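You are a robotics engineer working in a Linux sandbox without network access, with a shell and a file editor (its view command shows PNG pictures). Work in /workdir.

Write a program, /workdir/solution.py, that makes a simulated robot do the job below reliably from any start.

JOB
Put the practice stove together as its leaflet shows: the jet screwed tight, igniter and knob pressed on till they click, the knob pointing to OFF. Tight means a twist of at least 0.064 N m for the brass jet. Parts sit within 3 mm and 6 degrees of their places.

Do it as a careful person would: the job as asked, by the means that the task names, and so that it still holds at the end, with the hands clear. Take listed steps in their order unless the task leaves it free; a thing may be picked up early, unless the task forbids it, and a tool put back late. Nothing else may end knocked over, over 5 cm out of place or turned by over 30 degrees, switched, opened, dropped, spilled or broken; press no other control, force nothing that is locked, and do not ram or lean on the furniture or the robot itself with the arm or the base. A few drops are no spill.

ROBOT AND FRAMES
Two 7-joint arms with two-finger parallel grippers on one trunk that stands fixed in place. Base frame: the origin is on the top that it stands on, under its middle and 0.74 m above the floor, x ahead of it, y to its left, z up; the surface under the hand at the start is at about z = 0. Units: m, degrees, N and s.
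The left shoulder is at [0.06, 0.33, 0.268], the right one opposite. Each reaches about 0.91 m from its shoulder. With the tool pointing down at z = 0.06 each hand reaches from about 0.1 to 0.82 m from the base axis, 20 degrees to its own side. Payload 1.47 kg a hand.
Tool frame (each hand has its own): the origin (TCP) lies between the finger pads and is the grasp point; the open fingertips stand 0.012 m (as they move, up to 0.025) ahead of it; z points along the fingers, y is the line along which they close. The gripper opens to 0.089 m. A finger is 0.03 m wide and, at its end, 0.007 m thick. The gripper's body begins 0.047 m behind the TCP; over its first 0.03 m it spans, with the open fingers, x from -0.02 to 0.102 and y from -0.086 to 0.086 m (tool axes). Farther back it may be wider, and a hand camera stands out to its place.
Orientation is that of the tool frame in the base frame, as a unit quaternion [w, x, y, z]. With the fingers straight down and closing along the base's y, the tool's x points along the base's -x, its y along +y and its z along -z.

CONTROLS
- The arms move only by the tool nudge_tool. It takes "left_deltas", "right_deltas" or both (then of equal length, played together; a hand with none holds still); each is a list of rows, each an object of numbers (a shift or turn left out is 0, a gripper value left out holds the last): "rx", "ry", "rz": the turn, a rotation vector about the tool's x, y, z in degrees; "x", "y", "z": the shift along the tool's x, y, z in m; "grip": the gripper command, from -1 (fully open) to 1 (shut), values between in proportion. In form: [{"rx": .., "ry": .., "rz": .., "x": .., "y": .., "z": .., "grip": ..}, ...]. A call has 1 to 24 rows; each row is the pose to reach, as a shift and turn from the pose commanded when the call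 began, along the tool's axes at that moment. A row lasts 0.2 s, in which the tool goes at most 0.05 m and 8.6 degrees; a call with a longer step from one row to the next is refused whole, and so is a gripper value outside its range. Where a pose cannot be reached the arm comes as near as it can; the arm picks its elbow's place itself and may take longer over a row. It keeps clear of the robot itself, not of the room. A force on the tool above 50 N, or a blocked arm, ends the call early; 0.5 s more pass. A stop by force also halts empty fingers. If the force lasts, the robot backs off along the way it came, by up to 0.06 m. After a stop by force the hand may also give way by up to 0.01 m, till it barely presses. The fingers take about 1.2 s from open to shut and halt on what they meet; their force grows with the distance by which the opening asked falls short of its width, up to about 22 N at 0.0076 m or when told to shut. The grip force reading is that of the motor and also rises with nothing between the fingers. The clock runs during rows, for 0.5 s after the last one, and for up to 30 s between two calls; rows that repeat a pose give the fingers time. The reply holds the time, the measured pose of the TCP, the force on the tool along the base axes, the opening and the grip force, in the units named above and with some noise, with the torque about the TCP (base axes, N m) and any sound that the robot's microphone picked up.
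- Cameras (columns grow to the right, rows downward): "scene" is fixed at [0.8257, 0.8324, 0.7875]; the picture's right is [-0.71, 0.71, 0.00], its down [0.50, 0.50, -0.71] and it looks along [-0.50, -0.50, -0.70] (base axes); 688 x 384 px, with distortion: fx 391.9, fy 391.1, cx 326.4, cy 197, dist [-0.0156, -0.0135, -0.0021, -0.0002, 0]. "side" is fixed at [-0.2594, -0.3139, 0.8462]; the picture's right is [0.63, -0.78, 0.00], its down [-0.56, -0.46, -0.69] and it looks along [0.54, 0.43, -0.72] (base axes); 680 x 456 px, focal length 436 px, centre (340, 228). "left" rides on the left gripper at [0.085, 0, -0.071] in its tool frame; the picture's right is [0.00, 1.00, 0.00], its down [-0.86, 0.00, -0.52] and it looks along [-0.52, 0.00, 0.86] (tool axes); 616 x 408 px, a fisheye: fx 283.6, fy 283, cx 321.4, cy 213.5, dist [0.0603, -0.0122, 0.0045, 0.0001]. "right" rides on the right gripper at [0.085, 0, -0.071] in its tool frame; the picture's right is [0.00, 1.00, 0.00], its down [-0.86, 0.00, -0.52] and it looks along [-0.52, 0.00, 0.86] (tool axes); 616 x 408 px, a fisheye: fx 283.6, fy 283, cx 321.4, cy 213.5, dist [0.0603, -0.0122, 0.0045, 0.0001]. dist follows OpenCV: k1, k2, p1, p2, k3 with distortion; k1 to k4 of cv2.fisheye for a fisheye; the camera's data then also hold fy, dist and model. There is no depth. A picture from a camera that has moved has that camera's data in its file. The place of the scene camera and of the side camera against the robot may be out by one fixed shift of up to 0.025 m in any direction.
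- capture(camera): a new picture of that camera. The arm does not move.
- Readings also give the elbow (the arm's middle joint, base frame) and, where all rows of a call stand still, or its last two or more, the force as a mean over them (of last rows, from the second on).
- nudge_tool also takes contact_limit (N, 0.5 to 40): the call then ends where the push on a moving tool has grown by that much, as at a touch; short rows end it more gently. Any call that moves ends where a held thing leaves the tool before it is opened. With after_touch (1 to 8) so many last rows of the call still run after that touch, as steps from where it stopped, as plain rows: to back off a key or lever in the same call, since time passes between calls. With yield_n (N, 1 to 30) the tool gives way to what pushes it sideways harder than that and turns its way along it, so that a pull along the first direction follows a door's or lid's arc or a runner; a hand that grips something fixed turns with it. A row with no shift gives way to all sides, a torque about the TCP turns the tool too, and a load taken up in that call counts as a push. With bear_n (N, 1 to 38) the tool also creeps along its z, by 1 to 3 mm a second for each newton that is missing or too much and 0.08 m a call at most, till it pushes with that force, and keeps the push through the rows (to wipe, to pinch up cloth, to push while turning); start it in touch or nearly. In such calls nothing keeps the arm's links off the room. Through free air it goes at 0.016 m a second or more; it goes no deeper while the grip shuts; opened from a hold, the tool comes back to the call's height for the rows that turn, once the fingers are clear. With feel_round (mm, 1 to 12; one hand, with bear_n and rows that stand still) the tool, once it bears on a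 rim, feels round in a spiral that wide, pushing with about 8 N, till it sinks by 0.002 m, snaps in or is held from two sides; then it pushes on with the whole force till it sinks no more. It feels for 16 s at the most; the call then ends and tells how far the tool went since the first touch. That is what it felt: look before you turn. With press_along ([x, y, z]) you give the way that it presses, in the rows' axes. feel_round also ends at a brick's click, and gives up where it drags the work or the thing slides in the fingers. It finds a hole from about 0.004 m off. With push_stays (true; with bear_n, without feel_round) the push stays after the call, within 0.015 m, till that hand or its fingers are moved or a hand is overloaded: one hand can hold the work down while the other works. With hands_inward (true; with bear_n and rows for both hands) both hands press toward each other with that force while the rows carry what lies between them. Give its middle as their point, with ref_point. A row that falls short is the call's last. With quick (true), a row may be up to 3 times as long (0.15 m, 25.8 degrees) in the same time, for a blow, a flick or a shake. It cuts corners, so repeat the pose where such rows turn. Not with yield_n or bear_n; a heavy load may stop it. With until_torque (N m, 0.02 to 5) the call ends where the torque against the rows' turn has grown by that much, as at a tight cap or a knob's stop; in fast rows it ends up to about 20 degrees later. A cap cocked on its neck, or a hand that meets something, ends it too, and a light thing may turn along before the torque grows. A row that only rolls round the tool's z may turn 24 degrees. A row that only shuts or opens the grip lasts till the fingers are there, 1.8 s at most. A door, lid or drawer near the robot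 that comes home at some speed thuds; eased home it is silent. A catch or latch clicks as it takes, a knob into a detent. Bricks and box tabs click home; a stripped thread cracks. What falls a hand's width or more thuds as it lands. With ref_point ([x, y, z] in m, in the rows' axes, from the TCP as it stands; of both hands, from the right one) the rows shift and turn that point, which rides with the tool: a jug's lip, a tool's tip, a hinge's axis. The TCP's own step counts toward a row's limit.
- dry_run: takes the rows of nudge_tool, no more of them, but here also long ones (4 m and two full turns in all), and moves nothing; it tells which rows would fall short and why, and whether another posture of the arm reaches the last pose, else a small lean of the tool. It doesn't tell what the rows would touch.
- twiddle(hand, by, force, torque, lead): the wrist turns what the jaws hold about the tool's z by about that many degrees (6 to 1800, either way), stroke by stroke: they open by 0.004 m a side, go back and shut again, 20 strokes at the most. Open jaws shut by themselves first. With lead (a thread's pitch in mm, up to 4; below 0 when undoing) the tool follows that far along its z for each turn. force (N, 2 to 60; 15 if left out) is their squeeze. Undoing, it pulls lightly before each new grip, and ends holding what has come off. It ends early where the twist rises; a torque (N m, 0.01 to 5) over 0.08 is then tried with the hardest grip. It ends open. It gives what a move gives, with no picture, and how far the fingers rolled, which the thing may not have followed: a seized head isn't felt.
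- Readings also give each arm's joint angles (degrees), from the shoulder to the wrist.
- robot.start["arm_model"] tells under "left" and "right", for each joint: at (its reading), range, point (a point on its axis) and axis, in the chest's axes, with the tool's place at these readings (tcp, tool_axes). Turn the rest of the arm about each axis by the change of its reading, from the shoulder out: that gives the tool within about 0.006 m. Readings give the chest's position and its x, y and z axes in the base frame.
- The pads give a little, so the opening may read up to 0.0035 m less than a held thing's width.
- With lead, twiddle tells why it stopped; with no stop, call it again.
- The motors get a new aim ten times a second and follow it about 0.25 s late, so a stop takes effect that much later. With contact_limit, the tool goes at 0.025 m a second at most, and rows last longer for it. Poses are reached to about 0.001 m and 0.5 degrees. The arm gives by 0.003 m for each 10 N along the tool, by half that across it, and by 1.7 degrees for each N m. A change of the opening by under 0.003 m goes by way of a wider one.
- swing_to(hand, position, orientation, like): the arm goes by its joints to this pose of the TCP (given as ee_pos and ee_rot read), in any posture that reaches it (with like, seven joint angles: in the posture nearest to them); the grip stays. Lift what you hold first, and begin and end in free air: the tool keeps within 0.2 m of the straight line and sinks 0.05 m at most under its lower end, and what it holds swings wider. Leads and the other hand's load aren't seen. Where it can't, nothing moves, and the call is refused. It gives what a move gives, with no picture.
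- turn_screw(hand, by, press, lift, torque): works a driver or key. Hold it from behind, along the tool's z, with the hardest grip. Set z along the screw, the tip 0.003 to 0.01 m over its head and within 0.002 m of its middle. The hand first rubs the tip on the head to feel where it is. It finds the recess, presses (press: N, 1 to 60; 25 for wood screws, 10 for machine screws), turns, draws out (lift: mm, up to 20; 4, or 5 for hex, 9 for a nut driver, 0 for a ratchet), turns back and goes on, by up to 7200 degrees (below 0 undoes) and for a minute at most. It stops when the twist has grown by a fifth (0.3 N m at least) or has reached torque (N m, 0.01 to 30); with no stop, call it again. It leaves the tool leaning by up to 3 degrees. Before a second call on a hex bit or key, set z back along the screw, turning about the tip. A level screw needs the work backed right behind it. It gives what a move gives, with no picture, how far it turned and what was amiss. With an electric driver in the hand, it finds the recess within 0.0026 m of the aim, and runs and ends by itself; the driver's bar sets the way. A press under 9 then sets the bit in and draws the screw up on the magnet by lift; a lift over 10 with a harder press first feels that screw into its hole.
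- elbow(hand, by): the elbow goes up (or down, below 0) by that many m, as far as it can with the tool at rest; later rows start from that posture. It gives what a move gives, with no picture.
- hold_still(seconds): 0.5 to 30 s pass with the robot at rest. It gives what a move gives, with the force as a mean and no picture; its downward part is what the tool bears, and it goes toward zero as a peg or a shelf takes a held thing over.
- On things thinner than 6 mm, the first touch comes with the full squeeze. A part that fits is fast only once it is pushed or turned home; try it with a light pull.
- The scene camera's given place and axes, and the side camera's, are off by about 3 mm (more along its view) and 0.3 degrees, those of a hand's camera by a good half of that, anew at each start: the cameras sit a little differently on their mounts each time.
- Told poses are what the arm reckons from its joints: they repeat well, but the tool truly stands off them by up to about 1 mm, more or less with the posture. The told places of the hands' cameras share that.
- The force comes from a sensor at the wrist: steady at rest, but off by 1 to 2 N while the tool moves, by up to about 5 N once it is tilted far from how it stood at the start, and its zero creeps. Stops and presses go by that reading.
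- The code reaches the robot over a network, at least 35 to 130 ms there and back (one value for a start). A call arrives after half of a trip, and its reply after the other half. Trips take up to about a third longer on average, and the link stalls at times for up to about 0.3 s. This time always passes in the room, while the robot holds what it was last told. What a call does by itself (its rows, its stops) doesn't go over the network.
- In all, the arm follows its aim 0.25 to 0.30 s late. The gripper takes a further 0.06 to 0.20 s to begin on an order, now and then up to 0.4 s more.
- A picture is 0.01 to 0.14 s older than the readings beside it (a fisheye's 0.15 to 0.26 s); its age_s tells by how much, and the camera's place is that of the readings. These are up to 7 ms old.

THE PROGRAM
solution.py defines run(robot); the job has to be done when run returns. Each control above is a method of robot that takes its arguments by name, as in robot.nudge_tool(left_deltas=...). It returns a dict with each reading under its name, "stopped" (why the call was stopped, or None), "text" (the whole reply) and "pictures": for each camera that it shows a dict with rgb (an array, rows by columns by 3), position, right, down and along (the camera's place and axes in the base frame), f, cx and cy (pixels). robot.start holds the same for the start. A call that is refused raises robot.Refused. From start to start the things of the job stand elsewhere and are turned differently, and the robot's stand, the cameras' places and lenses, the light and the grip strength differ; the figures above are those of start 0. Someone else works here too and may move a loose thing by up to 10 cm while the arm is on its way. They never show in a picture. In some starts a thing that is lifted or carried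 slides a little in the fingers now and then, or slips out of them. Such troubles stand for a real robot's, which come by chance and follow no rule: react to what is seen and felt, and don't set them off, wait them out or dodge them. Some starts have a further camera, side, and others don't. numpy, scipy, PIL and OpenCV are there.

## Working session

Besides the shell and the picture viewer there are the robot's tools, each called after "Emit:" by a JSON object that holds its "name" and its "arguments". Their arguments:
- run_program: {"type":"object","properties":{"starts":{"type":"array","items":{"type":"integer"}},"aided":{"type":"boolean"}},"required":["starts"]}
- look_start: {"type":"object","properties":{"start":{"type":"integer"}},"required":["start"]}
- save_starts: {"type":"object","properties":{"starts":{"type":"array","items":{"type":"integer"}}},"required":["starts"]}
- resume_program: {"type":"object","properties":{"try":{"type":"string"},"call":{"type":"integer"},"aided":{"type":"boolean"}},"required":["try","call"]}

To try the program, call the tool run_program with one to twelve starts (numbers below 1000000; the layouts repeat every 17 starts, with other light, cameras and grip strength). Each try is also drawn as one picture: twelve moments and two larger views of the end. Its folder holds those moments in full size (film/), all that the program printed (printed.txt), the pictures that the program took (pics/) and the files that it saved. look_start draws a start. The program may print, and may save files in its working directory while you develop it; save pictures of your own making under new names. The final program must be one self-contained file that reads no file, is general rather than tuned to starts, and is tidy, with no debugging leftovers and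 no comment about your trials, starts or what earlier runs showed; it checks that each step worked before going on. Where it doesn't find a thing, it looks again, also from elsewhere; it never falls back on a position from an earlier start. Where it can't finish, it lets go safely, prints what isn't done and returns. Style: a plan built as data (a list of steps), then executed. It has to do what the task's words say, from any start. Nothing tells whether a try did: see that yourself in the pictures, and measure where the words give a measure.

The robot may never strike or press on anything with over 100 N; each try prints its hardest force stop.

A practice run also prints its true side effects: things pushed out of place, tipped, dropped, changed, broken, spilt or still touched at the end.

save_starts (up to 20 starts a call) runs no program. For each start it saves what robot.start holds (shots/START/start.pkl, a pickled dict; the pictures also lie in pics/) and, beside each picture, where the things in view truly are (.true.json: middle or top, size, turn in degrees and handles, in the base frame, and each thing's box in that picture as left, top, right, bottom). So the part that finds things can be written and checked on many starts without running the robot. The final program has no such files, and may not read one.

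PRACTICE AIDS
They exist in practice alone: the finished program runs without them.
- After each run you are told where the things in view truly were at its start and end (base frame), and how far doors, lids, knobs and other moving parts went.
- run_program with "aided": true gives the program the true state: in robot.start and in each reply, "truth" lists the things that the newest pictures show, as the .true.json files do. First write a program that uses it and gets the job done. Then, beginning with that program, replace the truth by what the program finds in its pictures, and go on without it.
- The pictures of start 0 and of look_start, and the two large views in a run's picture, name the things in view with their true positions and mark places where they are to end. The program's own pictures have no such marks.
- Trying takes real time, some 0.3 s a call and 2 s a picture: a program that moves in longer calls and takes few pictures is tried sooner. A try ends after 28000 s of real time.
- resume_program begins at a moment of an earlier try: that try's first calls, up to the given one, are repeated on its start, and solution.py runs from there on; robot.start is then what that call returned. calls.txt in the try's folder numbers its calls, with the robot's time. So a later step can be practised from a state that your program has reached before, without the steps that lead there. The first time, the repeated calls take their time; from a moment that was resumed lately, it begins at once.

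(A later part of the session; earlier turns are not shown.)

```bash
cd /workdir && cat src/60_bench.py src/70_work.py
```

```text
# ---------------------------------------------------------------- keeping track of the things

TABLE_MIDDLE, TABLE_HALF = (0.3, 0.05), (0.6, 0.85)
# Where each hand's camera looks straight down from: x, y toward the hand's own side, height.
FIRST_LOOKOUTS = [(0.2, 0.52, 0.42), (0.5, 0.42, 0.46), (0.46, 0.12, 0.46), (0.2, 0.1, 0.42)]
OTHER_LOOKOUTS = [(0.02, 0.6, 0.34), (0.33, 0.62, 0.34), (0.58, 0.5, 0.42), (0.35, 0.3, 0.34), (0.42, 0.0, 0.42),
                  (0.14, 0.05, 0.34)]


class Bench:
    """Where the things are, as far as the hands' cameras have shown."""

    def __init__(self, rig, steps):
        self.rig, self.steps = rig, steps
        self.poses, self.seated, self.table = {}, [], None

    @property
    def stove(self):
        return self.poses[STOVE.name]

    def note(self, name, shape, pose):
        self.poses[name], self.rig.solids[name] = pose, shape.solids(pose)
        if shape is STOVE:
            for step in self.seated:
                self.note(step.name, step.part, pose @ step.seat)

    def forget(self, name):
        self.rig.solids.pop(name, None)
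        return self.poses.pop(name, None)

    def fixtures(self):
        return [solid for thing in (STOVE, LEAFLET, HOLDER) for solid in self.rig.solids.get(thing.name, [])]

    def look_over(self, lookouts):
        views = []
        for arm in self.rig.arms:
            arm.set_opening(FULL_OPENING)
            for x, y, height in lookouts:
                if arm.go_to_any([camera_aimed(np.array([x, y * arm.side, 0]), height, yaw, 31)
                                  for yaw in range(0, 360, 30)]) is not None:
                    views.append(arm.look())
        return views

    def look_round(self, arm, target, distance, count):
        """Views of a point from several sides."""
        views, first = [], yaw_of(arm.pose) + 180
        arm.set_opening(FULL_OPENING)
        for side in (0, 120, -120)[:count]:
            for slack, farther in ((15, 0), (45, 0.06), (90, 0.14)):
                if arm.go_to_any([camera_aimed(target, distance + farther, first + side + turn, pitch)
                                  for turn in (0, -slack, slack) for pitch in (0, farther * 200)]) is not None:
                    views.append(arm.look())
                    break
        return views

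    def survey(self):
        """Finds the fixtures, sets both hands' cameras by the stove, and finds the parts."""
        self.rig.solids["unknown"] = [Solid.block(upright(), (0.25, 1), (-1, 1), (0, 0.27))]
        self.rig.call("nudge_tool", **{f"{arm.name}_deltas": arm.rows_to(moved(arm.pose, 0.05 * UP), 0.02)
                                       for arm in self.rig.arms})
        views = self.look_over(FIRST_LOOKOUTS)
        for fixture in (STOVE, LEAFLET, HOLDER):
            if not self.find_fixture(fixture, views):
                views += self.look_over(OTHER_LOOKOUTS)
                if not self.find_fixture(fixture, views):
                    raise Trouble(f"the {fixture.name} is not to be seen")
        self.forget("unknown")
        self.rig.solids["unknown"] = [Solid.block(self.poses[HOLDER.name], (-0.04, 0.055), (-0.09, 0.09), (0, 0.08))]
        for arm in reversed(self.rig.arms):
            self.calibrate(arm)
        self.find_fixture(LEAFLET, views)
        hidden = [view.covered(self.rig.obstacles()) for view in views]
        self.forget("unknown")
        self.table = Overhead(views, hidden, TABLE_MIDDLE, TABLE_HALF, 0.003)
        for step in sorted(self.steps, key=lambda step: -step.part.size[0]):
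            if step.slot is not None:
                self.note(step.name, step.part, self.poses[HOLDER.name] @ step.slot)
                continue
            score, pose = self.table.best(step.part.spots(upright(), "table"), range(0, step.part.symmetry or 1, 15),
                                          self.free(self.table, 0.01))
            if score > 0.45:
                self.note(step.name, step.part, pose)

    def free(self, overhead, height, margin=0.004, without=()):
        """The cells where no known thing stands."""
        return np.min([solid.distance(overhead.grid + height * UP)
                       for solid in TRUNK + self.rig.obstacles(without)], axis=0) > margin

    def find_fixture(self, fixture, views):
        before = self.forget(fixture.name)
        hidden = [view.covered(self.fixtures()) for view in views]
        score, pose = Overhead(views, hidden, TABLE_MIDDLE, TABLE_HALF, 0.006).best(fixture.spots, range(0, 360, 3))
        seen = score > 0.45
        if fixture.pieces:
            found = fit(views, fixture.pieces, pose, (0.005, 0.005, 0, 0, 0, 2), 6, hidden)
            pose, seen = found.pose, score > 0.15 and found.support > 0.25
        if seen or before is not None:
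            self.note(fixture.name, fixture, pose if seen else before)
        return seen

    def calibrate(self, arm):
        """Measures how the camera sits on the hand, from views of the stove with the hand turned."""
        views = self.look_round(arm, apply(self.stove, (0, 0, STOVE_HEIGHT)), 0.24, 3)
        views += self.look_round(arm, apply(self.stove, (0, 0, STOVE_HEIGHT)), 0.17, 1)
        change, support, _ = solve_outlines(
            views, STOVE.pieces,
            lambda change: [inv(view.told @ nudged(change[6:])) @ self.stove @ nudged(change) for view in views],
            (0.004, 0.004, 0, 0.1, 0.1, 2, 0.002, 0.002, 0.002, 0.2, 0.2, 0.2), 10)
        if support < 0.6:
            raise Trouble(f"the {arm.name} camera does not show the stove where it should be")
        arm.mount_error, arm.calibrated = nudged(change[6:]), True
        self.note(STOVE.name, STOVE, self.stove @ upright(*change[:2], yaw=change[5]))

    def sight_stove(self, views, held=lambda view: False):
        prongs = [solid for step in self.seated if step.part is PRONG for solid in self.rig.solids[step.name]]
        found = fit(views, STOVE.pieces, self.stove, (0.0007, 0.0007, 0, 0, 0, 0.2), 5,
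                    [view.covered(prongs, STOVE_HEIGHT + 0.023) | held(view) for view in views])
        if found.support > 0.8 and found.count > 60:
            self.note(STOVE.name, STOVE, found.pose)

    def outlines(self, step, pose):
        """The part's pieces, without what a slot or a socket hides."""
        if step.part is PRONG and tilt_of(pose) < 20:
            return [replace(piece, lowest=0.029) for piece in step.part.pieces]
        return step.part.pieces

    def hidden(self, view, step):
        """The pixels in which something may stand in front of the part."""
        pose = self.poses[step.name]
        return view.covered(self.fixtures(), apply(pose, step.part.core)[:, 2].min())

    def sight(self, step, view):
        """Notes the part's exact place from a close view; False if it isn't about where it was."""
        part, pose = step.part, self.poses[step.name]
        rest = inv(upright(*pose[:3, 3], yaw_of(pose))) @ pose
        overhead = Overhead([view], [self.hidden(view, step)], pose[:2, 3], np.full(2, part.size[0] + 0.04), 0.001)
        turns = np.arange(-9, 10, 3) if part is PRONG else np.arange(0, part.symmetry or 1, 6)
        score, place = overhead.best(part.spots(rest, "not black" if part is PRONG else "table"), yaw_of(pose) + turns,
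                                     norm(overhead.grid[..., :2] - pose[:2, 3], axis=-1) < 0.018, pose[2, 3])
        if score > 0.5:
            self.note(step.name, part, place @ rest)
        return self.refine(step, view, (0, 20, 40) if part is JET else (0,))

    def refine(self, step, view, turns=(0,)):
        """Lays the part's outlines on a close view; False if the view shows that it isn't there."""
        part, pose, hidden = step.part, self.poses[step.name], self.hidden(view, step)
        spread = (0.002, 0.002, 0, 0, 0, 6 if part.symmetry else 0)
        found = max((fit([view], self.outlines(step, pose), pose @ upright(yaw=turn), spread, 6, [hidden])
                     for turn in turns), key=lambda found: found.support)
        if found.support > 0.5 and found.count > 20:
            self.note(step.name, part, found.pose)
        return not view.lacks(part.colour, apply(self.poses[step.name], part.core), hidden)

    def find(self, step, views, middle, half):
        """Searches the views for a part; True if it is found."""
        part = step.part
        overhead = Overhead(views, [view.covered(self.fixtures()) for view in views], middle, half, 0.003)
        score, pose = overhead.best(part.spots(upright(), "table"), range(0, part.symmetry or 1, 15),
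                                    self.free(overhead, 0.01))
        if score > 0.45:
            self.note(step.name, part, pose)
        return score > 0.45

    def search(self, step, near=None):
        """Looks for a part round the place where it was last, then over the whole table."""
        self.forget(step.name)
        if near is not None:
            arm = min(self.rig.arms, key=lambda arm: norm(arm.pose[:3, 3] - near))
            if self.find(step, self.look_round(arm, near * (1, 1, 0), 0.32, 3), near[:2], (0.25, 0.25)):
                return
        for lookouts in (OTHER_LOOKOUTS, FIRST_LOOKOUTS):
            if self.find(step, self.look_over(lookouts), TABLE_MIDDLE, TABLE_HALF):
                return
        raise Trouble("it is not to be seen")

    def clear_spots(self, step, near):
        """Free places on the table that one of the hands reaches with ease, the nearest first."""
        radius = step.part.size[0]
        room = ndimage.distance_transform_edt(self.table.layer("table", 0) > 0.5) * self.table.cell
        good = (room > radius + 0.02) & self.free(self.table, 0.02, radius + 0.06, [step.name])
        spots = self.table.grid[::10, ::10][good[::10, ::10]]
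        reach = np.min([norm(spots[:, :2] - arm.chain.shoulder[:2], axis=1) for arm in self.rig.arms], axis=0)
        spots = spots[(reach > 0.24) & (reach < 0.5) & (spots[:, 0] > 0.1)]
        chosen = []
        for spot in spots[np.argsort(norm(spots - near, axis=1))]:
            if len(chosen) < 6 and all(norm(spot - other) > 0.07 for other in chosen):
                chosen.append(spot)
        return chosen


# ---------------------------------------------------------------- handling the parts

HOVER = 0.06
SPARE_OPENING = 0.014
JET_TORQUE = 0.12


@dataclass
class Errand:
    """One arm takes a part with this grip (the tool in the part's frame) and brings it to a goal."""
    arm: Arm
    grip: np.ndarray
    posture: np.ndarray
    goal: np.ndarray
    to_seat: bool


class Worker:
    def __init__(self, rig, bench):
        self.rig, self.bench = rig, bench
        self.latest, self.tried = None, []

    def drawback(self, arm, posture, part_pose):
        """A posture counts as worse if it is far off, has been tried in vain, or hides the part from the camera."""
        eye = (arm.chain.pose(posture) @ CAMERA_MOUNT)[:3, 3]
        sight = np.linspace(eye, part_pose[:3, 3] + 0.005 * UP, 30)
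        blocked = any(solid.distance(sight).min() < 0.01 for solid in self.rig.solids[STOVE.name][:1])
        return (np.abs(posture - arm.posture).max() / 300 + 0.7 * (blocked and part_pose[2, 3] < STOVE_HEIGHT / 2)
                + 1.5 * sum(other is arm and np.abs(posture - earlier).max() < 40 for other, earlier in self.tried))

    def errand(self, step, grips, goals_for, to_seat):
        """The handiest way to take the part with one of the grips and bring it to one of that grip's goals."""
        pose, balls = self.bench.poses[step.name], hand_balls(step.part.width + SPARE_OPENING)
        burner = [each.name for each in self.bench.seated if norm(each.seat[:2, 3]) < 0.001]
        obstacles, best = self.rig.obstacles([step.name, *burner]), (np.inf, None)
        for arm in self.rig.arms:
            picks = arm.options([pose @ grip for grip in grips], balls, obstacles, HOVER)
            picks = [(cost + self.drawback(arm, posture, pose), number, posture) for cost, number, posture in picks]
            weighed = set()
            for cost, number, posture in sorted(picks, key=lambda pick: pick[0]):
                if (number, posture[5] > 0) in weighed or cost > best[0] or len(weighed) > 7:
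                    continue
                weighed.add((number, posture[5] > 0))
                goals = goals_for(grips[number])
                for more, goal, end in arm.options([goal @ grips[number] for goal in goals], balls, obstacles,
                                                   step.entry + 0.035, posture[5]):
                    more += np.abs(end - posture).max() / 300
                    if cost + more < best[0]:
                        best = cost + more, Errand(arm, grips[number], posture, goals[goal], to_seat)
        return best[1]

    def seats(self, step, grip):
        """The poses that the part may have on the stove; a ring is held clear of the igniter and the sockets."""
        seat = self.bench.stove @ step.seat
        if step.part.bore:
            return [seat @ upright(yaw=bearing - np.degrees(np.arctan2(grip[1, 3], grip[0, 3])))
                    for bearing in (90, 180, 270)]
        return [seat @ alike for alike in step.part.alike]

    def plan(self, step):
        """An errand to the stove or, where no grip serves both ends, to a better place on the table."""
        errand = self.errand(step, step.part.grips(), lambda grip: self.seats(step, grip), True)
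        spots = [] if errand else self.bench.clear_spots(step, self.bench.poses[step.name][:3, 3])
        goals = [upright(*spot, yaw) for spot in spots for yaw in range(0, 360, 60)]
        for pitches in ((0,), (-15, 15), (-30, 30), (45,)):
            if goals and not errand:
                errand = self.errand(step, [grip for pitch in pitches for grip in step.part.grips(pitch)],
                                     lambda grip: goals, False)
        if not errand:
            raise Trouble("neither hand can get at it")
        return errand

    def hover(self, step):
        errand = self.latest = self.plan(step)
        errand.arm.other.park()
        errand.arm.set_opening(step.part.width + SPARE_OPENING)
        if not errand.arm.travel(errand.posture):
            raise Trouble("the hand finds no way to it")
        return errand

    def pick(self, step):
        """Takes the part and lifts it; returns the errand, with the grip as it came out."""
        bench, part = self.bench, step.part
        if not bench.sight(step, self.hover(step).arm.look()):
            raise Missing("it is not where it was")
        errand = self.hover(step)
        arm = errand.arm
        arm.move(moved(bench.poses[step.name] @ errand.grip, HOVER * UP))
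        arm.move(bench.poses[step.name] @ errand.grip, 0.005, contact_limit=4)
        if not bench.refine(step, arm.look()):
            raise Missing("it is not where it was")
        pose = bench.poses[step.name]
        short = arm.pose[2, 3] - (pose @ errand.grip)[2, 3]
        if short > 0.004:
            raise Trouble("the fingers met something on their way down")
        arm.move(moved(pose @ errand.grip, max(short, 0) * UP))
        arm.nudge([{"grip": 1}])
        if not max(part.width - 0.004, 0.001) < arm.opening < part.width + 0.004:
            raise Missing("the fingers did not close on it")
        errand.grip = inv(pose) @ arm.pose
        if not part.bore:
            errand.grip = errand.grip @ frame((0, apply(inv(arm.pose) @ pose, (part.reach, 0, part.tips))[1], 0))
        bench.forget(step.name)
        arm.take(part.balls(errand.grip))
        arm.move(moved(arm.pose, HOVER * UP), 0.01)
        self.measure_grip(step, errand, arm.look())
        return errand

    def measure_grip(self, step, errand, view):
        """Finds how the part now sits between the pads."""
        pads = frame((0, 0, fingertip(step.part.width) - 0.005))
        pieces = placed(inv(errand.grip @ pads), step.part.pieces)
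        loose = 1 if step.part.bore else 0.3
        spread = (0.0015, 0.0005, 0.0015, 2 * loose, 2.5, 3 if step.part is CUP else loose)
        found = max((fit([view], pieces, view.tool @ pads, spread, reach) for reach in (4, 9)),
                    key=lambda found: found.support)
        if found.support > 0.4:
            errand.grip = errand.grip @ pads @ inv(found.pose) @ view.tool
            errand.arm.load = step.part.balls(errand.grip)
        return found.support > 0.4

    def bring(self, step, errand):
        """Carries the part over its goal and lines it up there."""
        arm, rise = errand.arm, (step.entry + 0.035) * UP
        if arm.go_to_any([moved(errand.goal @ errand.grip, rise)]) is None:
            raise Trouble("the hand finds no way with it")
        view = arm.look()
        self.measure_grip(step, errand, view)
        if errand.to_seat:
            in_stove = inv(self.bench.stove) @ errand.goal
            self.bench.sight_stove([view], lambda view: view.fill([step.part.corners], view.tool @ inv(errand.grip), 3))
            errand.goal = self.bench.stove @ in_stove
        arm.settle(moved(errand.goal @ errand.grip, (step.entry + 0.008) * UP))

    def insert(self, step, errand):
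        """Lowers the part into its seat, feeling round for it where it lands on a rim."""
        arm, seated = errand.arm, errand.goal @ errand.grip
        arm.move(moved(seated, step.lowest * UP), 0.0025, contact_limit=3)
        if arm.pose[2, 3] - seated[2, 3] > step.entered:
            arm.nudge([{}] * 2, bear_n=step.force, feel_round=5, press_along=(-arm.pose[2, :3]).tolist())
        if arm.pose[2, 3] - seated[2, 3] > step.entered or apart(arm.pose, seated) > 0.006:
            return False
        if not step.fasten and apart(arm.pose, seated) > 0.0007:
            arm.move(frame((*seated[:2, 3], arm.pose[2, 3] + 0.0005), seated[:3, :3]), 0.001, contact_limit=2)
        return True

    def let_go(self, step, arm):
        opening = arm.opening + (0.006 if step.part.bore else 0.01)
        arm.take(None)
        arm.set_opening(opening)
        arm.move(moved(arm.pose, HOVER * UP), 0.01)

    def set_down(self, step, errand):
        arm = errand.arm
        arm.move(moved(errand.goal @ errand.grip, -0.002 * UP), 0.0025, contact_limit=3)
        self.bench.note(step.name, step.part, errand.goal)
        self.let_go(step, arm)

    def mount(self, step, errand):
        arm = errand.arm
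        for _ in range(3):
            if self.insert(step, errand):
                break
            arm.move(moved(arm.pose, (step.entry + 0.02) * UP), 0.005)
            self.bring(step, errand)
        else:
            raise Trouble("it does not go into its seat")
        if step.fasten:
            step.fasten(arm)
        self.bench.note(step.name, step.part, self.bench.stove @ step.seat)
        self.let_go(step, arm)
        self.inspect(step, arm)
        self.bench.seated.append(step)

    def inspect(self, step, arm):
        """Measures from two sides how the part sits."""
        bench, part = self.bench, step.part
        views = bench.look_round(arm, apply(bench.stove @ step.seat, part.core.mean(0)), 0.17, 2)
        bench.sight_stove(views)
        seat = bench.stove @ step.seat
        tilt = 0 if step.fasten else 3
        spread = (0.002, 0.002, 0.002, tilt, tilt, 3 if part.symmetry else 0)
        pieces = [rim(21.5, 10.6, "light")] if part is CAP else bench.outlines(step, seat)
        found = max((fit(views, pieces, seat @ upright(yaw=turn), spread, 6)
                     for turn in ((0, 20, 40) if part is JET else (0,))), key=lambda found: found.support)
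        off = inv(seat) @ found.pose
        shift = apply(off, part.core.mean(0)) - part.core.mean(0)
        print(f"{step.name}: {1000 * norm(shift):.1f} mm and {tilt_of(off):.1f} degrees from its place", shift * 1000, yaw_of(off), found.support)

    def perform(self, step):
        near, self.tried = None, []
        for _ in range(8):
            try:
                self.latest = None
                if step.name not in self.bench.poses:
                    self.bench.search(step, near)
                errand = self.pick(step)
                self.bring(step, errand)
                if errand.to_seat:
                    return self.mount(step, errand)
                self.set_down(step, errand)
            except Trouble as trouble:
                print(f"{step.name}: {trouble}")
                if self.latest:
                    self.tried.append((self.latest.arm, self.latest.posture))
                near = self.recover(step, trouble)
        raise Trouble(f"the {step.name} could not be put in place")

    def recover(self, step, trouble):
        """Gets the hands free and clear; returns where to look for the part if it is lost."""
        near = None
        for arm in self.rig.arms:
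            if arm.held_width is not None:
                near = arm.pose[:3, 3]
                if not isinstance(trouble, Dropped):
                    raise trouble
                arm.take(None)
            if arm.pose[2, 3] < 0.2:
                arm.set_opening(max(arm.opening, step.part.width + SPARE_OPENING))
                arm.move(moved(arm.pose, HOVER * UP), 0.01)
        if isinstance(trouble, Missing):
            near = self.bench.forget(step.name)[:3, 3]
        return near


def press_till_click(arm):
    for force in (10, 14, 18):
        if "snap" not in arm.rig.heard:
            arm.nudge([{}] * 5, bear_n=force)
    if "snap" not in arm.rig.heard:
        raise Trouble("it does not click")


def screw_tight(arm):
    arm.take(None)
    for _ in range(4):
        reply = arm.rig.call("twiddle", hand=arm.name, by=720, lead=1.25, torque=JET_TORQUE)
        if "torque asked for" in (reply["stopped"] or ""):
            return
    raise Trouble("it does not come tight")
```

```bash
cd /workdir && cat src/90_plan.py dev/x_debug.py dev/off.py dev/h1.py dev/ed.py; ls runs shots dev
```

```text
# ---------------------------------------------------------------- the plan

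@dataclass(eq=False)
class Step:
    """A part and its seat in the stove's frame.

    It comes straight down from the height entry over the seat, no farther than lowest, and counts as gone in
    below entered. force is the push while it feels for its seat; slot is its place in the prong holder."""
    name: str
    part: Part
    seat: np.ndarray
    entry: float
    entered: float = 0.003
    lowest: float = -0.004
    force: float = 5.0
    fasten: object = None
    slot: np.ndarray = None


def on_stove(height, x=0.0, y=0.0):
    return upright(x, y, STOVE_HEIGHT + height)


PLAN = [
    Step("igniter", IGNITER, on_stove(0, x=0.053), entry=0.012, entered=0.004, force=8, fasten=press_till_click),
    Step("jet", JET, on_stove(0), entry=0.009, entered=0.0055, fasten=screw_tight),
    Step("drip ring", DRIP_RING, on_stove(0), entry=0.034, entered=0.002),
    Step("burner cup", CUP, on_stove(0), entry=0.034),
    Step("flame ring", FLAME_RING, on_stove(0.018), entry=0.018),
    Step("flame ring cover", COVER, on_stove(0.030), entry=0.008, lowest=0.0015),
    Step("crown", CROWN, on_stove(0.029), entry=0.012, lowest=-0.001),
    Step("crown cap", CAP, on_stove(0.045), entry=0.008),
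    *(Step(f"pan prong {number + 1}", PRONG, socket, entry=0.024, slot=slot)
      for number, (socket, slot) in enumerate(zip(SOCKETS, SLOTS))),
    Step("knob", KNOB, on_stove(0.002, y=-0.15), entry=0.013, entered=0.005, force=8, fasten=press_till_click),
]


def run(robot):
    rig = Rig(robot)
    bench = Bench(rig, PLAN)
    worker = Worker(rig, bench)
    try:
        bench.survey()
        for step in PLAN:
            rig.heard = ""
            worker.perform(step)
    except Trouble as trouble:
        print(f"Giving up: {trouble}")
    for arm in rig.arms:
        arm.park()
    left = [step.name for step in PLAN if step not in bench.seated]
    print(f"Not done: {', '.join(left)}" if left else "The stove is put together.")


# ---- debugging hooks (development only)
import pickle, time, traceback, builtins, sys
np.set_printoptions(precision=1, suppress=True, linewidth=200)
LOG = open('log.txt', 'a')
STATE = dict(n=0, calls=0, rig=None, tag='survey', t0=time.time())
def log(*a):
    builtins.print(f"[{STATE['calls']} {STATE['rig'].now['clock']:.0f}s]" if STATE['rig'] else '', *a, file=LOG, flush=True)
def print(*a):
    log('PRINT', *a)
    if not any('from its place' in str(x) for x in a): builtins.print(*a)
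_call = Rig.call
def call(self, control, **kw):
    STATE['rig'] = self
    try: r = _call(self, control, **kw)
    except self.robot.Refused as e:
        log('REFUSED', control, str(e)[:200], np.array(kw.get('like', 0)).round(0)); raise
    STATE['calls'] += 1
    extra = [l[:90] for l in r['text'].split('\n') if l.startswith(('heard', 'fingers rolled', 'the right tool went', 'the left tool went'))]
    if r.get('stopped') or extra: log('   ', control, {k: v for k, v in kw.items() if k in ('contact_limit', 'bear_n', 'feel_round')}, (r.get('stopped') or '')[:130], extra)
    if control == 'capture': STATE['pic'] = r['pictures'][kw['camera']]
    return r
Rig.call = call
_look = Arm.look
def look(self):
    v = _look(self); STATE['n'] += 1
    v.tag = f"{STATE['n']:03d}_{STATE['tag']}_{sys._getframe(1).f_code.co_name}".replace(' ', '-')
    pic = dict(STATE['pic']); pic['rgb'] = cv2.imencode('.png', np.ascontiguousarray(pic['rgb']))[1]
    pickle.dump(dict(pic=pic, r={k: x for k, x in self.rig.now.items() if k != 'pictures'}, arm=self.name, mount=self.mount_error, cal=self.calibrated, balance=self.balance,
                     poses=dict(STATE['bench'].poses), call=STATE['calls']), open(v.tag + '.pkl', 'wb'))
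    return v
Arm.look = look
TN = {'igniter': 'spark igniter', 'jet': 'brass jet', 'flame ring': 'brass flame ring', 'crown': 'brass crown', 'knob': 'stove knob'}
def true_of(step, near):
    n = TN.get(step.name, step.name.rstrip(' 1234'))
    c = [t for t in STATE['rig'].now.get('truth') or [] if t['name'] == n]
    if not c: return None
    return min(c, key=lambda t: norm(np.array(t['centre']) - near))
def versus(step, pose):
    mid = (step.part.corners.min(0) + step.part.corners.max(0)) / 2
    t = true_of(step, apply(pose, mid))
    if t is None: return ''
    return f"| truth-est {(np.array(t['centre']) - apply(pose, mid)) @ pose[:3, :3] * 1000} tilt {t['tilt']} vs {tilt_of(pose):.1f}"
_fit = fit
def fit(views, *a, **k):
    f = _fit(views, *a, **k); STATE['fits'] = STATE.get('fits', [])[-5:] + [f]; return f
def wrap_method(cls, name, after):
    old = getattr(cls, name)
    def new(self, *a, **k):
        STATE['fits'] = []; t = time.time()
        r = old(self, *a, **k)
        after(self, r, *a, **k)
        if time.time() - t > 15 and name in ('plan', 'route'): log('slow', name, '%.0f' % (time.time() - t))
        return r
    setattr(cls, name, new)
def sups(): return [f'{f.support:.2f}/{f.count}' for f in STATE['fits']]
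wrap_method(Bench, 'refine', lambda s, r, step, view, *a: log(' refine', view.tag, r, sups(), s.poses[step.name][:3, 3] * 1000, versus(step, s.poses[step.name])))
wrap_method(Bench, 'find_fixture', lambda s, r, f, v: log('fixture', f.name, r, sups(), s.poses.get(f.name, np.eye(4))[:2, 3] * 1000))
wrap_method(Bench, 'calibrate', lambda s, r, arm: log('calibrated', arm.name, arm.mount_error[:3, 3] * 1000, s.stove[:2, 3] * 1000, '%.2f' % yaw_of(s.stove)))
wrap_method(Bench, 'sight_stove', lambda s, r, *a: log(' stove', sups(), s.stove[:2, 3] * 1000, '%.2f' % yaw_of(s.stove)))
wrap_method(Bench, 'find', lambda s, r, step, *a, **k: log(' find', r, s.poses[step.name][:3, 3] * 1000 if r else '', versus(step, s.poses[step.name]) if r else ''))
wrap_method(Worker, 'plan', lambda s, r, step: log(' plan', r.arm.name, 'seat' if r.to_seat else f'spot {r.goal[:2, 3] * 1000}', 'from', s.bench.poses[step.name][:3, 3] * 1000, 'q', r.posture.round(0), 'lean %.0f' % (180 - tilt_of(r.grip))))
wrap_method(Arm, 'route', lambda s, r, goal: r is None and log('   no route', s.name, s.posture.round(0), goal.round(0)))
_mg = Worker.measure_grip
def measure_grip(self, step, errand, view):
    STATE['fits'] = []; g0 = errand.grip; r = _mg(self, step, errand, view); d = inv(errand.grip) @ g0
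    log(' grip', view.tag, sups(), 'open %.1f' % (errand.arm.opening * 1000), 'moved in tool', (inv(errand.grip)[:3, 3] - inv(g0)[:3, 3]) * 1000, unspin(d[:3, :3]), versus(step, view.tool @ inv(errand.grip))); return r
Worker.measure_grip = measure_grip
wrap_method(Worker, 'insert', lambda s, r, step, e: log(' insert', r, (inv(e.goal) @ e.arm.pose @ inv(e.grip))[:3, 3] * 1000))
wrap_method(Worker, 'inspect', lambda s, r, step, arm: log(' inspected', sups(), versus(step, s.bench.stove @ step.seat)))
_perform = Worker.perform
def perform(self, step):
    STATE['tag'] = step.name; log('=====', step.name, 'real %.0f' % (time.time() - STATE['t0'])); return _perform(self, step)
Worker.perform = perform
_init = Bench.__init__
def init(self, *a):
    _init(self, *a); STATE['bench'] = self
Bench.__init__ = init
_run = run
def run(robot):
    pickle.dump({k: v for k, v in dict(robot.start).items() if k != 'pictures'}, open('start.pkl', 'wb'))
    try: _run(robot)
    except Exception:
        log(traceback.format_exc()); builtins.print('CRASH', traceback.format_exc()[-600:])
    log('end, real %.0f' % (time.time() - STATE['t0']))
import pickle,glob,json,sys,os,time
def boot(*extra):
    g={}
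    for f in sorted(glob.glob('/workdir/src/[0-9]*.py'))+list(extra): exec(compile(open(f).read(),f,'exec'),g)
    return g
class Fake:
    class Refused(Exception): pass
    def __init__(s,start): s.start=start
def shot(s):
    st=pickle.load(open(f'/workdir/shots/{s}/start.pkl','rb')); T=[]
    for f in glob.glob(f'/workdir/shots/{s}/pics/*.true.json'):
        d=json.load(open(f)); d=d if isinstance(d,list) else d.get('things',d)
        for t in d:
            if not any(t['name']==u['name'] and t['centre']==u['centre'] for u in T): T.append(t)
    st['truth']=T
    return Fake(st)
class Run:
    def __init__(s,g,run):
        s.g=g; s.dir='/workdir/runs/'+run
        n=int(run.split('start')[1])
        s.robot=Fake(pickle.load(open(s.dir+'/start.pkl','rb'))) if os.path.exists(s.dir+'/start.pkl') else shot(n%17)
        s.rig=g['Rig'](s.robot)
    def has(s,f): return os.path.exists(f'{s.dir}/{f}.pkl')
    def view(s,f):
        d=pickle.load(open(f'{s.dir}/{f}.pkl','rb')); s.rig.now.update(d['r'])
        arm=[a for a in s.rig.arms if a.name==d['arm']][0]
        v=s.g['View'](d['pic'],arm); v.raw=d['pic']['rgb']; v.r=d['r']; v.tag=f
        return v
def overlay(g,v,pieces,pose,size=300,hidden=None,pad=30,full=False,gain=1.3,text=''):
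    import cv2,numpy as np
    S=4; im=cv2.convertScaleAbs(cv2.resize(np.ascontiguousarray(v.raw[:,:,::-1]),None,fx=S,fy=S,interpolation=cv2.INTER_CUBIC),alpha=gain)
    T=np.linalg.inv(v.pose)@pose
    P,n,e,st=g['edge_samples'](v,pieces,T,v.blind() if hidden is None else hidden,2)
    U=v.pixels(g['apply'](T,P)); ok=(np.abs(((U-e)*n).sum(1))<0.8)&(st>0.024)
    U=(U+.5)*S
    for u,o in zip(U,ok): cv2.circle(im,tuple(u.astype(int)),2 if full else 1,(255,255,0) if o else (0,0,255),-1)
    if full: return cv2.resize(im,(size,int(size*408/616)),interpolation=cv2.INTER_AREA)
    if not len(U): U=(v.project(pose[:3,3])[None]+.5)*S
    mid=(U.min(0)+U.max(0))/2; sz=int((U.max(0)-U.min(0)).max()+pad*2)
    im=cv2.resize(cv2.getRectSubPix(im,(sz,sz),tuple(map(float,mid))),(size,size),interpolation=cv2.INTER_AREA)
    cv2.putText(im,text or v.tag,(3,12),0,0.4,(0,255,255),1)
    return im
NAMES={'igniter':'spark igniter','jet':'brass jet','drip':'drip ring','cup':'burner cup','flame':'brass flame ring','cover':'flame ring cover','crown':'brass crown','cap':'crown cap','knob':'stove knob','prong':'pan prong'}
def tpose(g,t):
    up=g['upright']; n=t['name']; p=up(*t['centre'][:2],t['centre'][2]-t['size'][2]/2,t['yaw'])
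    if n=='burner cup': p=p@up(0,-0.007,0,90)
    if n=='stove knob': p=p@up(yaw=90)
    if n=='pan prong': p=p@up(0.031,0,0,180)
    if n=='practice stove': p=up(t['centre'][0],t['centre'][1]+.0555,0)
    return p
def true_near(g,v,key):
    import numpy as np
    c=[t for t in v.r['truth'] if t['name']==NAMES[key.rstrip('0123')]]
    if not c: return None
    return tpose(g,min(c,key=lambda t:np.linalg.norm(np.array(t['centre'])-v.tool[:3,3])))
def calibrate(g,r):
    import numpy as np
    inv=np.linalg.inv; nudged=g['nudged']
    S=tpose(g,[t for t in r.robot.start['truth'] if t['name']=='practice stove'][0])
    V0=[r.view(f'{k}_done') for k in NAMES if r.has(f'{k}_done') and k!='knob']
    for a in r.rig.arms:
        V=[v for v in V0 if v.arm is a]
        if not V: continue
        ch,sup,n=g['solve_outlines'](V,g['STOVE'].pieces,lambda c:[inv(v.told@nudged(c[6:]))@S@nudged(c) for v in V],[.0007,.0007,1e-5,.1,.1,.2,.002,.002,.002,.2,.2,.2],10)
        a.mount_error=nudged(ch[6:]); a.calibrated=True; a.S=S@nudged(ch)
    return S
class Try:
    def __init__(s,g,run):
        s.g=g; s.dir=glob.glob('/workdir/runs/'+run+'*')[0]; s.robot=Fake(pickle.load(open(s.dir+'/start.pkl','rb'))); s.rig=g['Rig'](s.robot)
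        s.bench=g['Bench'](s.rig,g['PLAN']); s.steps={x.name:x for x in g['PLAN']}
    def tags(s,pat='*'): return sorted(os.path.basename(f)[:-4] for f in glob.glob(f'{s.dir}/[0-9][0-9][0-9]_{pat}.pkl'))
    def view(s,n):
        import cv2
        f=glob.glob(f'{s.dir}/{n:03d}_*.pkl')[0] if isinstance(n,int) else f'{s.dir}/{n}.pkl'
        d=pickle.load(open(f,'rb')); s.rig.now.update(d['r']); pic=dict(d['pic']); pic['rgb']=cv2.imdecode(pic['rgb'],1)
        arm=[a for a in s.rig.arms if a.name==d['arm']][0]; arm.balance=d['balance']
        if d['cal']: arm.mount_error,arm.calibrated=d['mount'],True
        v=s.g['View'](pic,arm); v.raw=pic['rgb']; v.r=d['r']; v.tag=os.path.basename(f)[:-4]; v.poses=d['poses']; v.call=d['call']
        s.bench.poses={}; s.rig.solids={}
        shapes={**{k:x.part for k,x in s.steps.items()},**{x.name:x for x in (s.g['STOVE'],s.g['LEAFLET'],s.g['HOLDER'])}}
        for k,p in d['poses'].items(): s.bench.note(k,shapes[k],p)
        return v
# offline planning test: layouts, optionally with the target moved
from off import *
g=boot(); globals().update(g); np.set_printoptions(precision=0,suppress=True,linewidth=200)
TN={'igniter':'spark igniter','jet':'brass jet','flame ring':'brass flame ring','crown':'brass crown','knob':'stove knob'}
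def tp(t):
    n=t['name']; p=tpose(g,t)
    if n=='stove leaflet': p=p@upright(0,-.0965,0,90)
    if n=='prong holder': p=p@upright(yaw=90)
    return p
class Tab:
    def __init__(s):
        s.cell=.003; s.grid=np.stack(np.meshgrid(np.arange(-.3,.9,.003),np.arange(-.8,.9,.003),0,indexing='ij'),-1)[:,:,0]
    def layer(s,*a): G=s.grid; return (G[...,0]>-.1)&(G[...,0]<.7)&(G[...,1]>-.45)&(G[...,1]<.7)
def world(s):
    rb=shot(s); rig=Rig(rb); b=Bench(rig,PLAN); T={t['name']:tp(t) for t in rb.start['truth']}; b.table=Tab()
    b.note('stove',STOVE,T['practice stove']); b.note('leaflet',LEAFLET,T['stove leaflet']); b.note('prong holder',HOLDER,T['prong holder'])
    for st in PLAN:
        n=TN.get(st.name,st.name)
        if st.slot is not None: b.note(st.name,st.part,T['prong holder']@st.slot)
        elif n in T: b.note(st.name,st.part,T[n])
    log=[]
    def setq(arm,q):
        P=arm.chain.pose(q); rig.now[arm.name+'_joint angles']=q; rig.now[arm.name+'_ee_pos']=P[:3,3]; rig.now[arm.name+'_ee_rot']=np.roll(Rotation.from_matrix(P[:3,:3]).as_quat(),1)
    def call(control,**k):
        if control=='swing_to':
            arm=[a for a in rig.arms if a.name==k['hand']][0]; setq(arm,np.array(k['like'])); log.append(k['position'][2])
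        if control=='nudge_tool':
            for a in rig.arms:
                rows=k.get(a.name+'_deltas')
                if rows and 'grip' in rows[-1]: rig.now[a.name+'_opening']=(1-rows[-1]['grip'])/2*FULL_OPENING
        return dict(stopped=None,text='')
    rig.call=call
    for a in rig.arms: setq(a,a.rest)
    return rig,b,Worker(rig,b),log
def do(rig,b,W,log,st):
    out=''
    for k in range(3):
        e=W.hover(st); arm=e.arm; lean=180-tilt_of(e.grip); P=b.forget(st.name)
        rig.now[arm.name+'_opening']=st.part.width; arm.take(st.part.balls(e.grip)); del log[:]
        ok=arm.go_to_any([moved(e.goal@e.grip,(st.entry+.035)*UP)]) is not None; arm.take(None)
        if not ok: raise Trouble('no carry')
        out+=arm.name[0]+('F' if e.posture[5]<0 else '')+(f'[lean {lean:.0f} from {P[:2,3]*1000}]' if not e.to_seat else '')+f'{(max(log)-(arm.pose[2,3] if e.to_seat else 0))*100:.0f}/{len(log)} '
        b.note(st.name,st.part,e.goal)
        if e.to_seat: b.seated.append(st); return out
    raise Trouble('loop')
if __name__=='__main__':
  for s in map(int,sys.argv[1:]):
    rig,b,W,log=world(s); t0=time.time(); out=[]
    for st in PLAN:
        if st.name not in b.poses: out.append(st.name+' unseen'); continue
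        P=b.poses[st.name]
        try: out.append(do(rig,b,W,log,st))
        except Trouble as e:
            out.append(f'**{st.name} {P[:2,3]*1000}: {e}**'); b.note(st.name,st.part,b.stove@st.seat); b.seated.append(st)
    print(s,'%.0fs'%(time.time()-t0),'|'.join(out),flush=True)
def sub(p,*pairs):
    p='/workdir/'+p; s=open(p).read()
    for a,b in pairs:
        assert s.count(a)==1,(p,a,s.count(a)); s=s.replace(a,b)
    open(p,'w').write(s)
def between(p,a,b,new):
    p='/workdir/'+p; s=open(p).read(); i=s.index(a); j=s.index(b,i+1) if b else len(s)
    open(p,'w').write(s[:i]+new+s[j:])
dev:
base0.py
build.sh
c1.py
cam.py
camL.pkl
dims.py
ed.py
f1.py
f2.py
f3.py
g1.py
g2.py
h1.py
kin0.py
m1.py
meas.py
off.py
p1.py
p2.py
p3.py
p4.py
p5.py
s1.py
s2.py
sheet.py
show_parts.py
t1.py
t2.py
t3.py
t4.py
t5.py
x_asm.py
x_common.py
x_debug.py
x_parts.py
x_rings.py
x_survey.py
x_t.py

runs:
002_start4
003_start4
004_start4
005_start4
006_start1
007_start10
008_start10
009_start10
010_start17
010_start18
010_start19
010_start20
010_start21
010_start22
010_start23
010_start24
010_start25
010_start27
010_start28
010_start31
011_start13
011_start16
011_start9
012_start16
012_start5
012_start6
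012_start9
013_start9
014_start9
015_start15
015_start16
015_start5
015_start9
016_start4
016_start9
017_start4

shots:
0
1
10
11
12
13
14
15
16
2
3
4
5
6
7
8
9
```

View /workdir/start0/pics/000_scene.png

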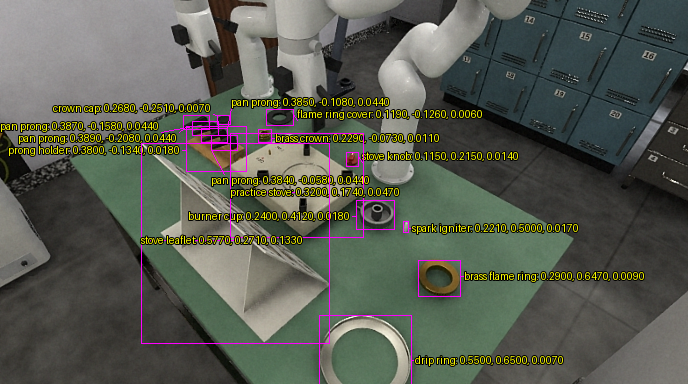

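```bash
cd /workdir/dev && (timeout 550 python3 h1.py 0 1 2 3 4 5 6 7 8 > /tmp/h1a.txt 2>&1 &) ; timeout 550 python3 h1.py 9 10 11 12 13 14 15 16 > /tmp/h1b.txt 2>&1; sleep 20; cat /tmp/h1a.txt /tmp/h1b.txt
```

```text
0 29s l5/6 |lF[lean 0 from [165. 201.]]27/16 l0/6 |l12/8 |l[lean 15 from [240. 419.]]12/1 l0/4 |l0/6 |l0/5 |l0/4 |l1/7 |l3/6 |r2/9 |r1/4 |r0/4 |**knob [115. 215.]: the hand finds no way to it**
1 71s r5/5 |**jet [ -4. 238.]: no carry**|l0/7 |r5/10 |l0/11 |rF15/9 |rF16/12 |r[lean 30 from [ 135. -405.]]15/8 r5/7 |r6/6 |l16/10 |r0/6 |r0/4 |r0/3 
2 25s l[lean 30 from [138. 399.]]10/3 l5/7 |l[lean 30 from [130. 237.]]14/8 l5/4 |**drip ring [560. 471.]: the hand finds no way to it**|r1/5 |l0/6 |r1/4 |r0/8 |r1/7 |r2/5 |r5/7 |r0/5 |r0/3 |rF[lean 45 from [  90. -231.]]10/4 l0/3 
3 23s l5/3 |r[lean 15 from [481. 124.]]14/3 l5/5 |l0/4 |l0/3 |l0/8 |l1/5 |r0/3 |r0/6 |r2/5 |r5/7 |r0/5 |r0/3 |l[lean 15 from [ 193. -307.]]11/4 l0/2 
9 15s r0/4 |lF7/11 |l5/5 |r0/6 |l1/4 |l5/4 |r1/4 |r0/5 |r1/5 |r5/7 |r0/5 |r0/3 |l0/3 
10 14s r5/5 |l5/4 |l0/6 |r5/6 |l0/7 |r1/6 |r5/7 |r1/3 |r0/4 |r5/8 |r0/5 |r0/3 |r0/2 
11 26s l5/3 |r5/6 |l7/7 |lF[lean 0 from [ 69. 506.]]22/6 l0/4 |l0/4 |l1/4 |r2/6 |l0/4 |l6/9 |r5/7 |r0/4 |r5/4 |l[lean 15 from [109.  39.]]11/3 l0/3 
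12 14s r0/4 |r5/4 |l1/7 |l0/4 |l0/6 |r0/4 |l0/3 |rF6/6 |r5/7 |r5/8 |r1/5 |r0/3 |r1/4 
13 22s l[lean 30 from [148. 392.]]10/3 l5/8 |l[lean 15 from [233. 410.]]10/3 l5/6 |l5/5 |l0/4 |l0/6 |r1/5 |r1/5 |l1/7 |r1/5 |r5/7 |r0/5 |r0/3 |rF1/10 
14 14s l1/4 |l5/4 |l1/7 |r0/4 |lF7/6 |r0/5 |l2/5 |rF7/6 |r0/6 |r5/8 |r0/5 |r0/3 |r12/4 
15 19s l5/5 |l5/4 |l0/6 |r1/5 |l0/8 |l2/5 |rF1/9 |l1/7 |r2/5 |r5/7 |r0/5 |r0/3 |l0/2 
16 21s r[lean 45 from [105.  14.]]14/8 l5/4 |l5/3 |l0/4 |r1/3 |l2/4 |r0/6 |l1/4 |l[lean 15 from [  79. -140.]]8/2 l0/3 |r0/4 |r5/7 |r0/5 |r0/3 |l0/3 
```

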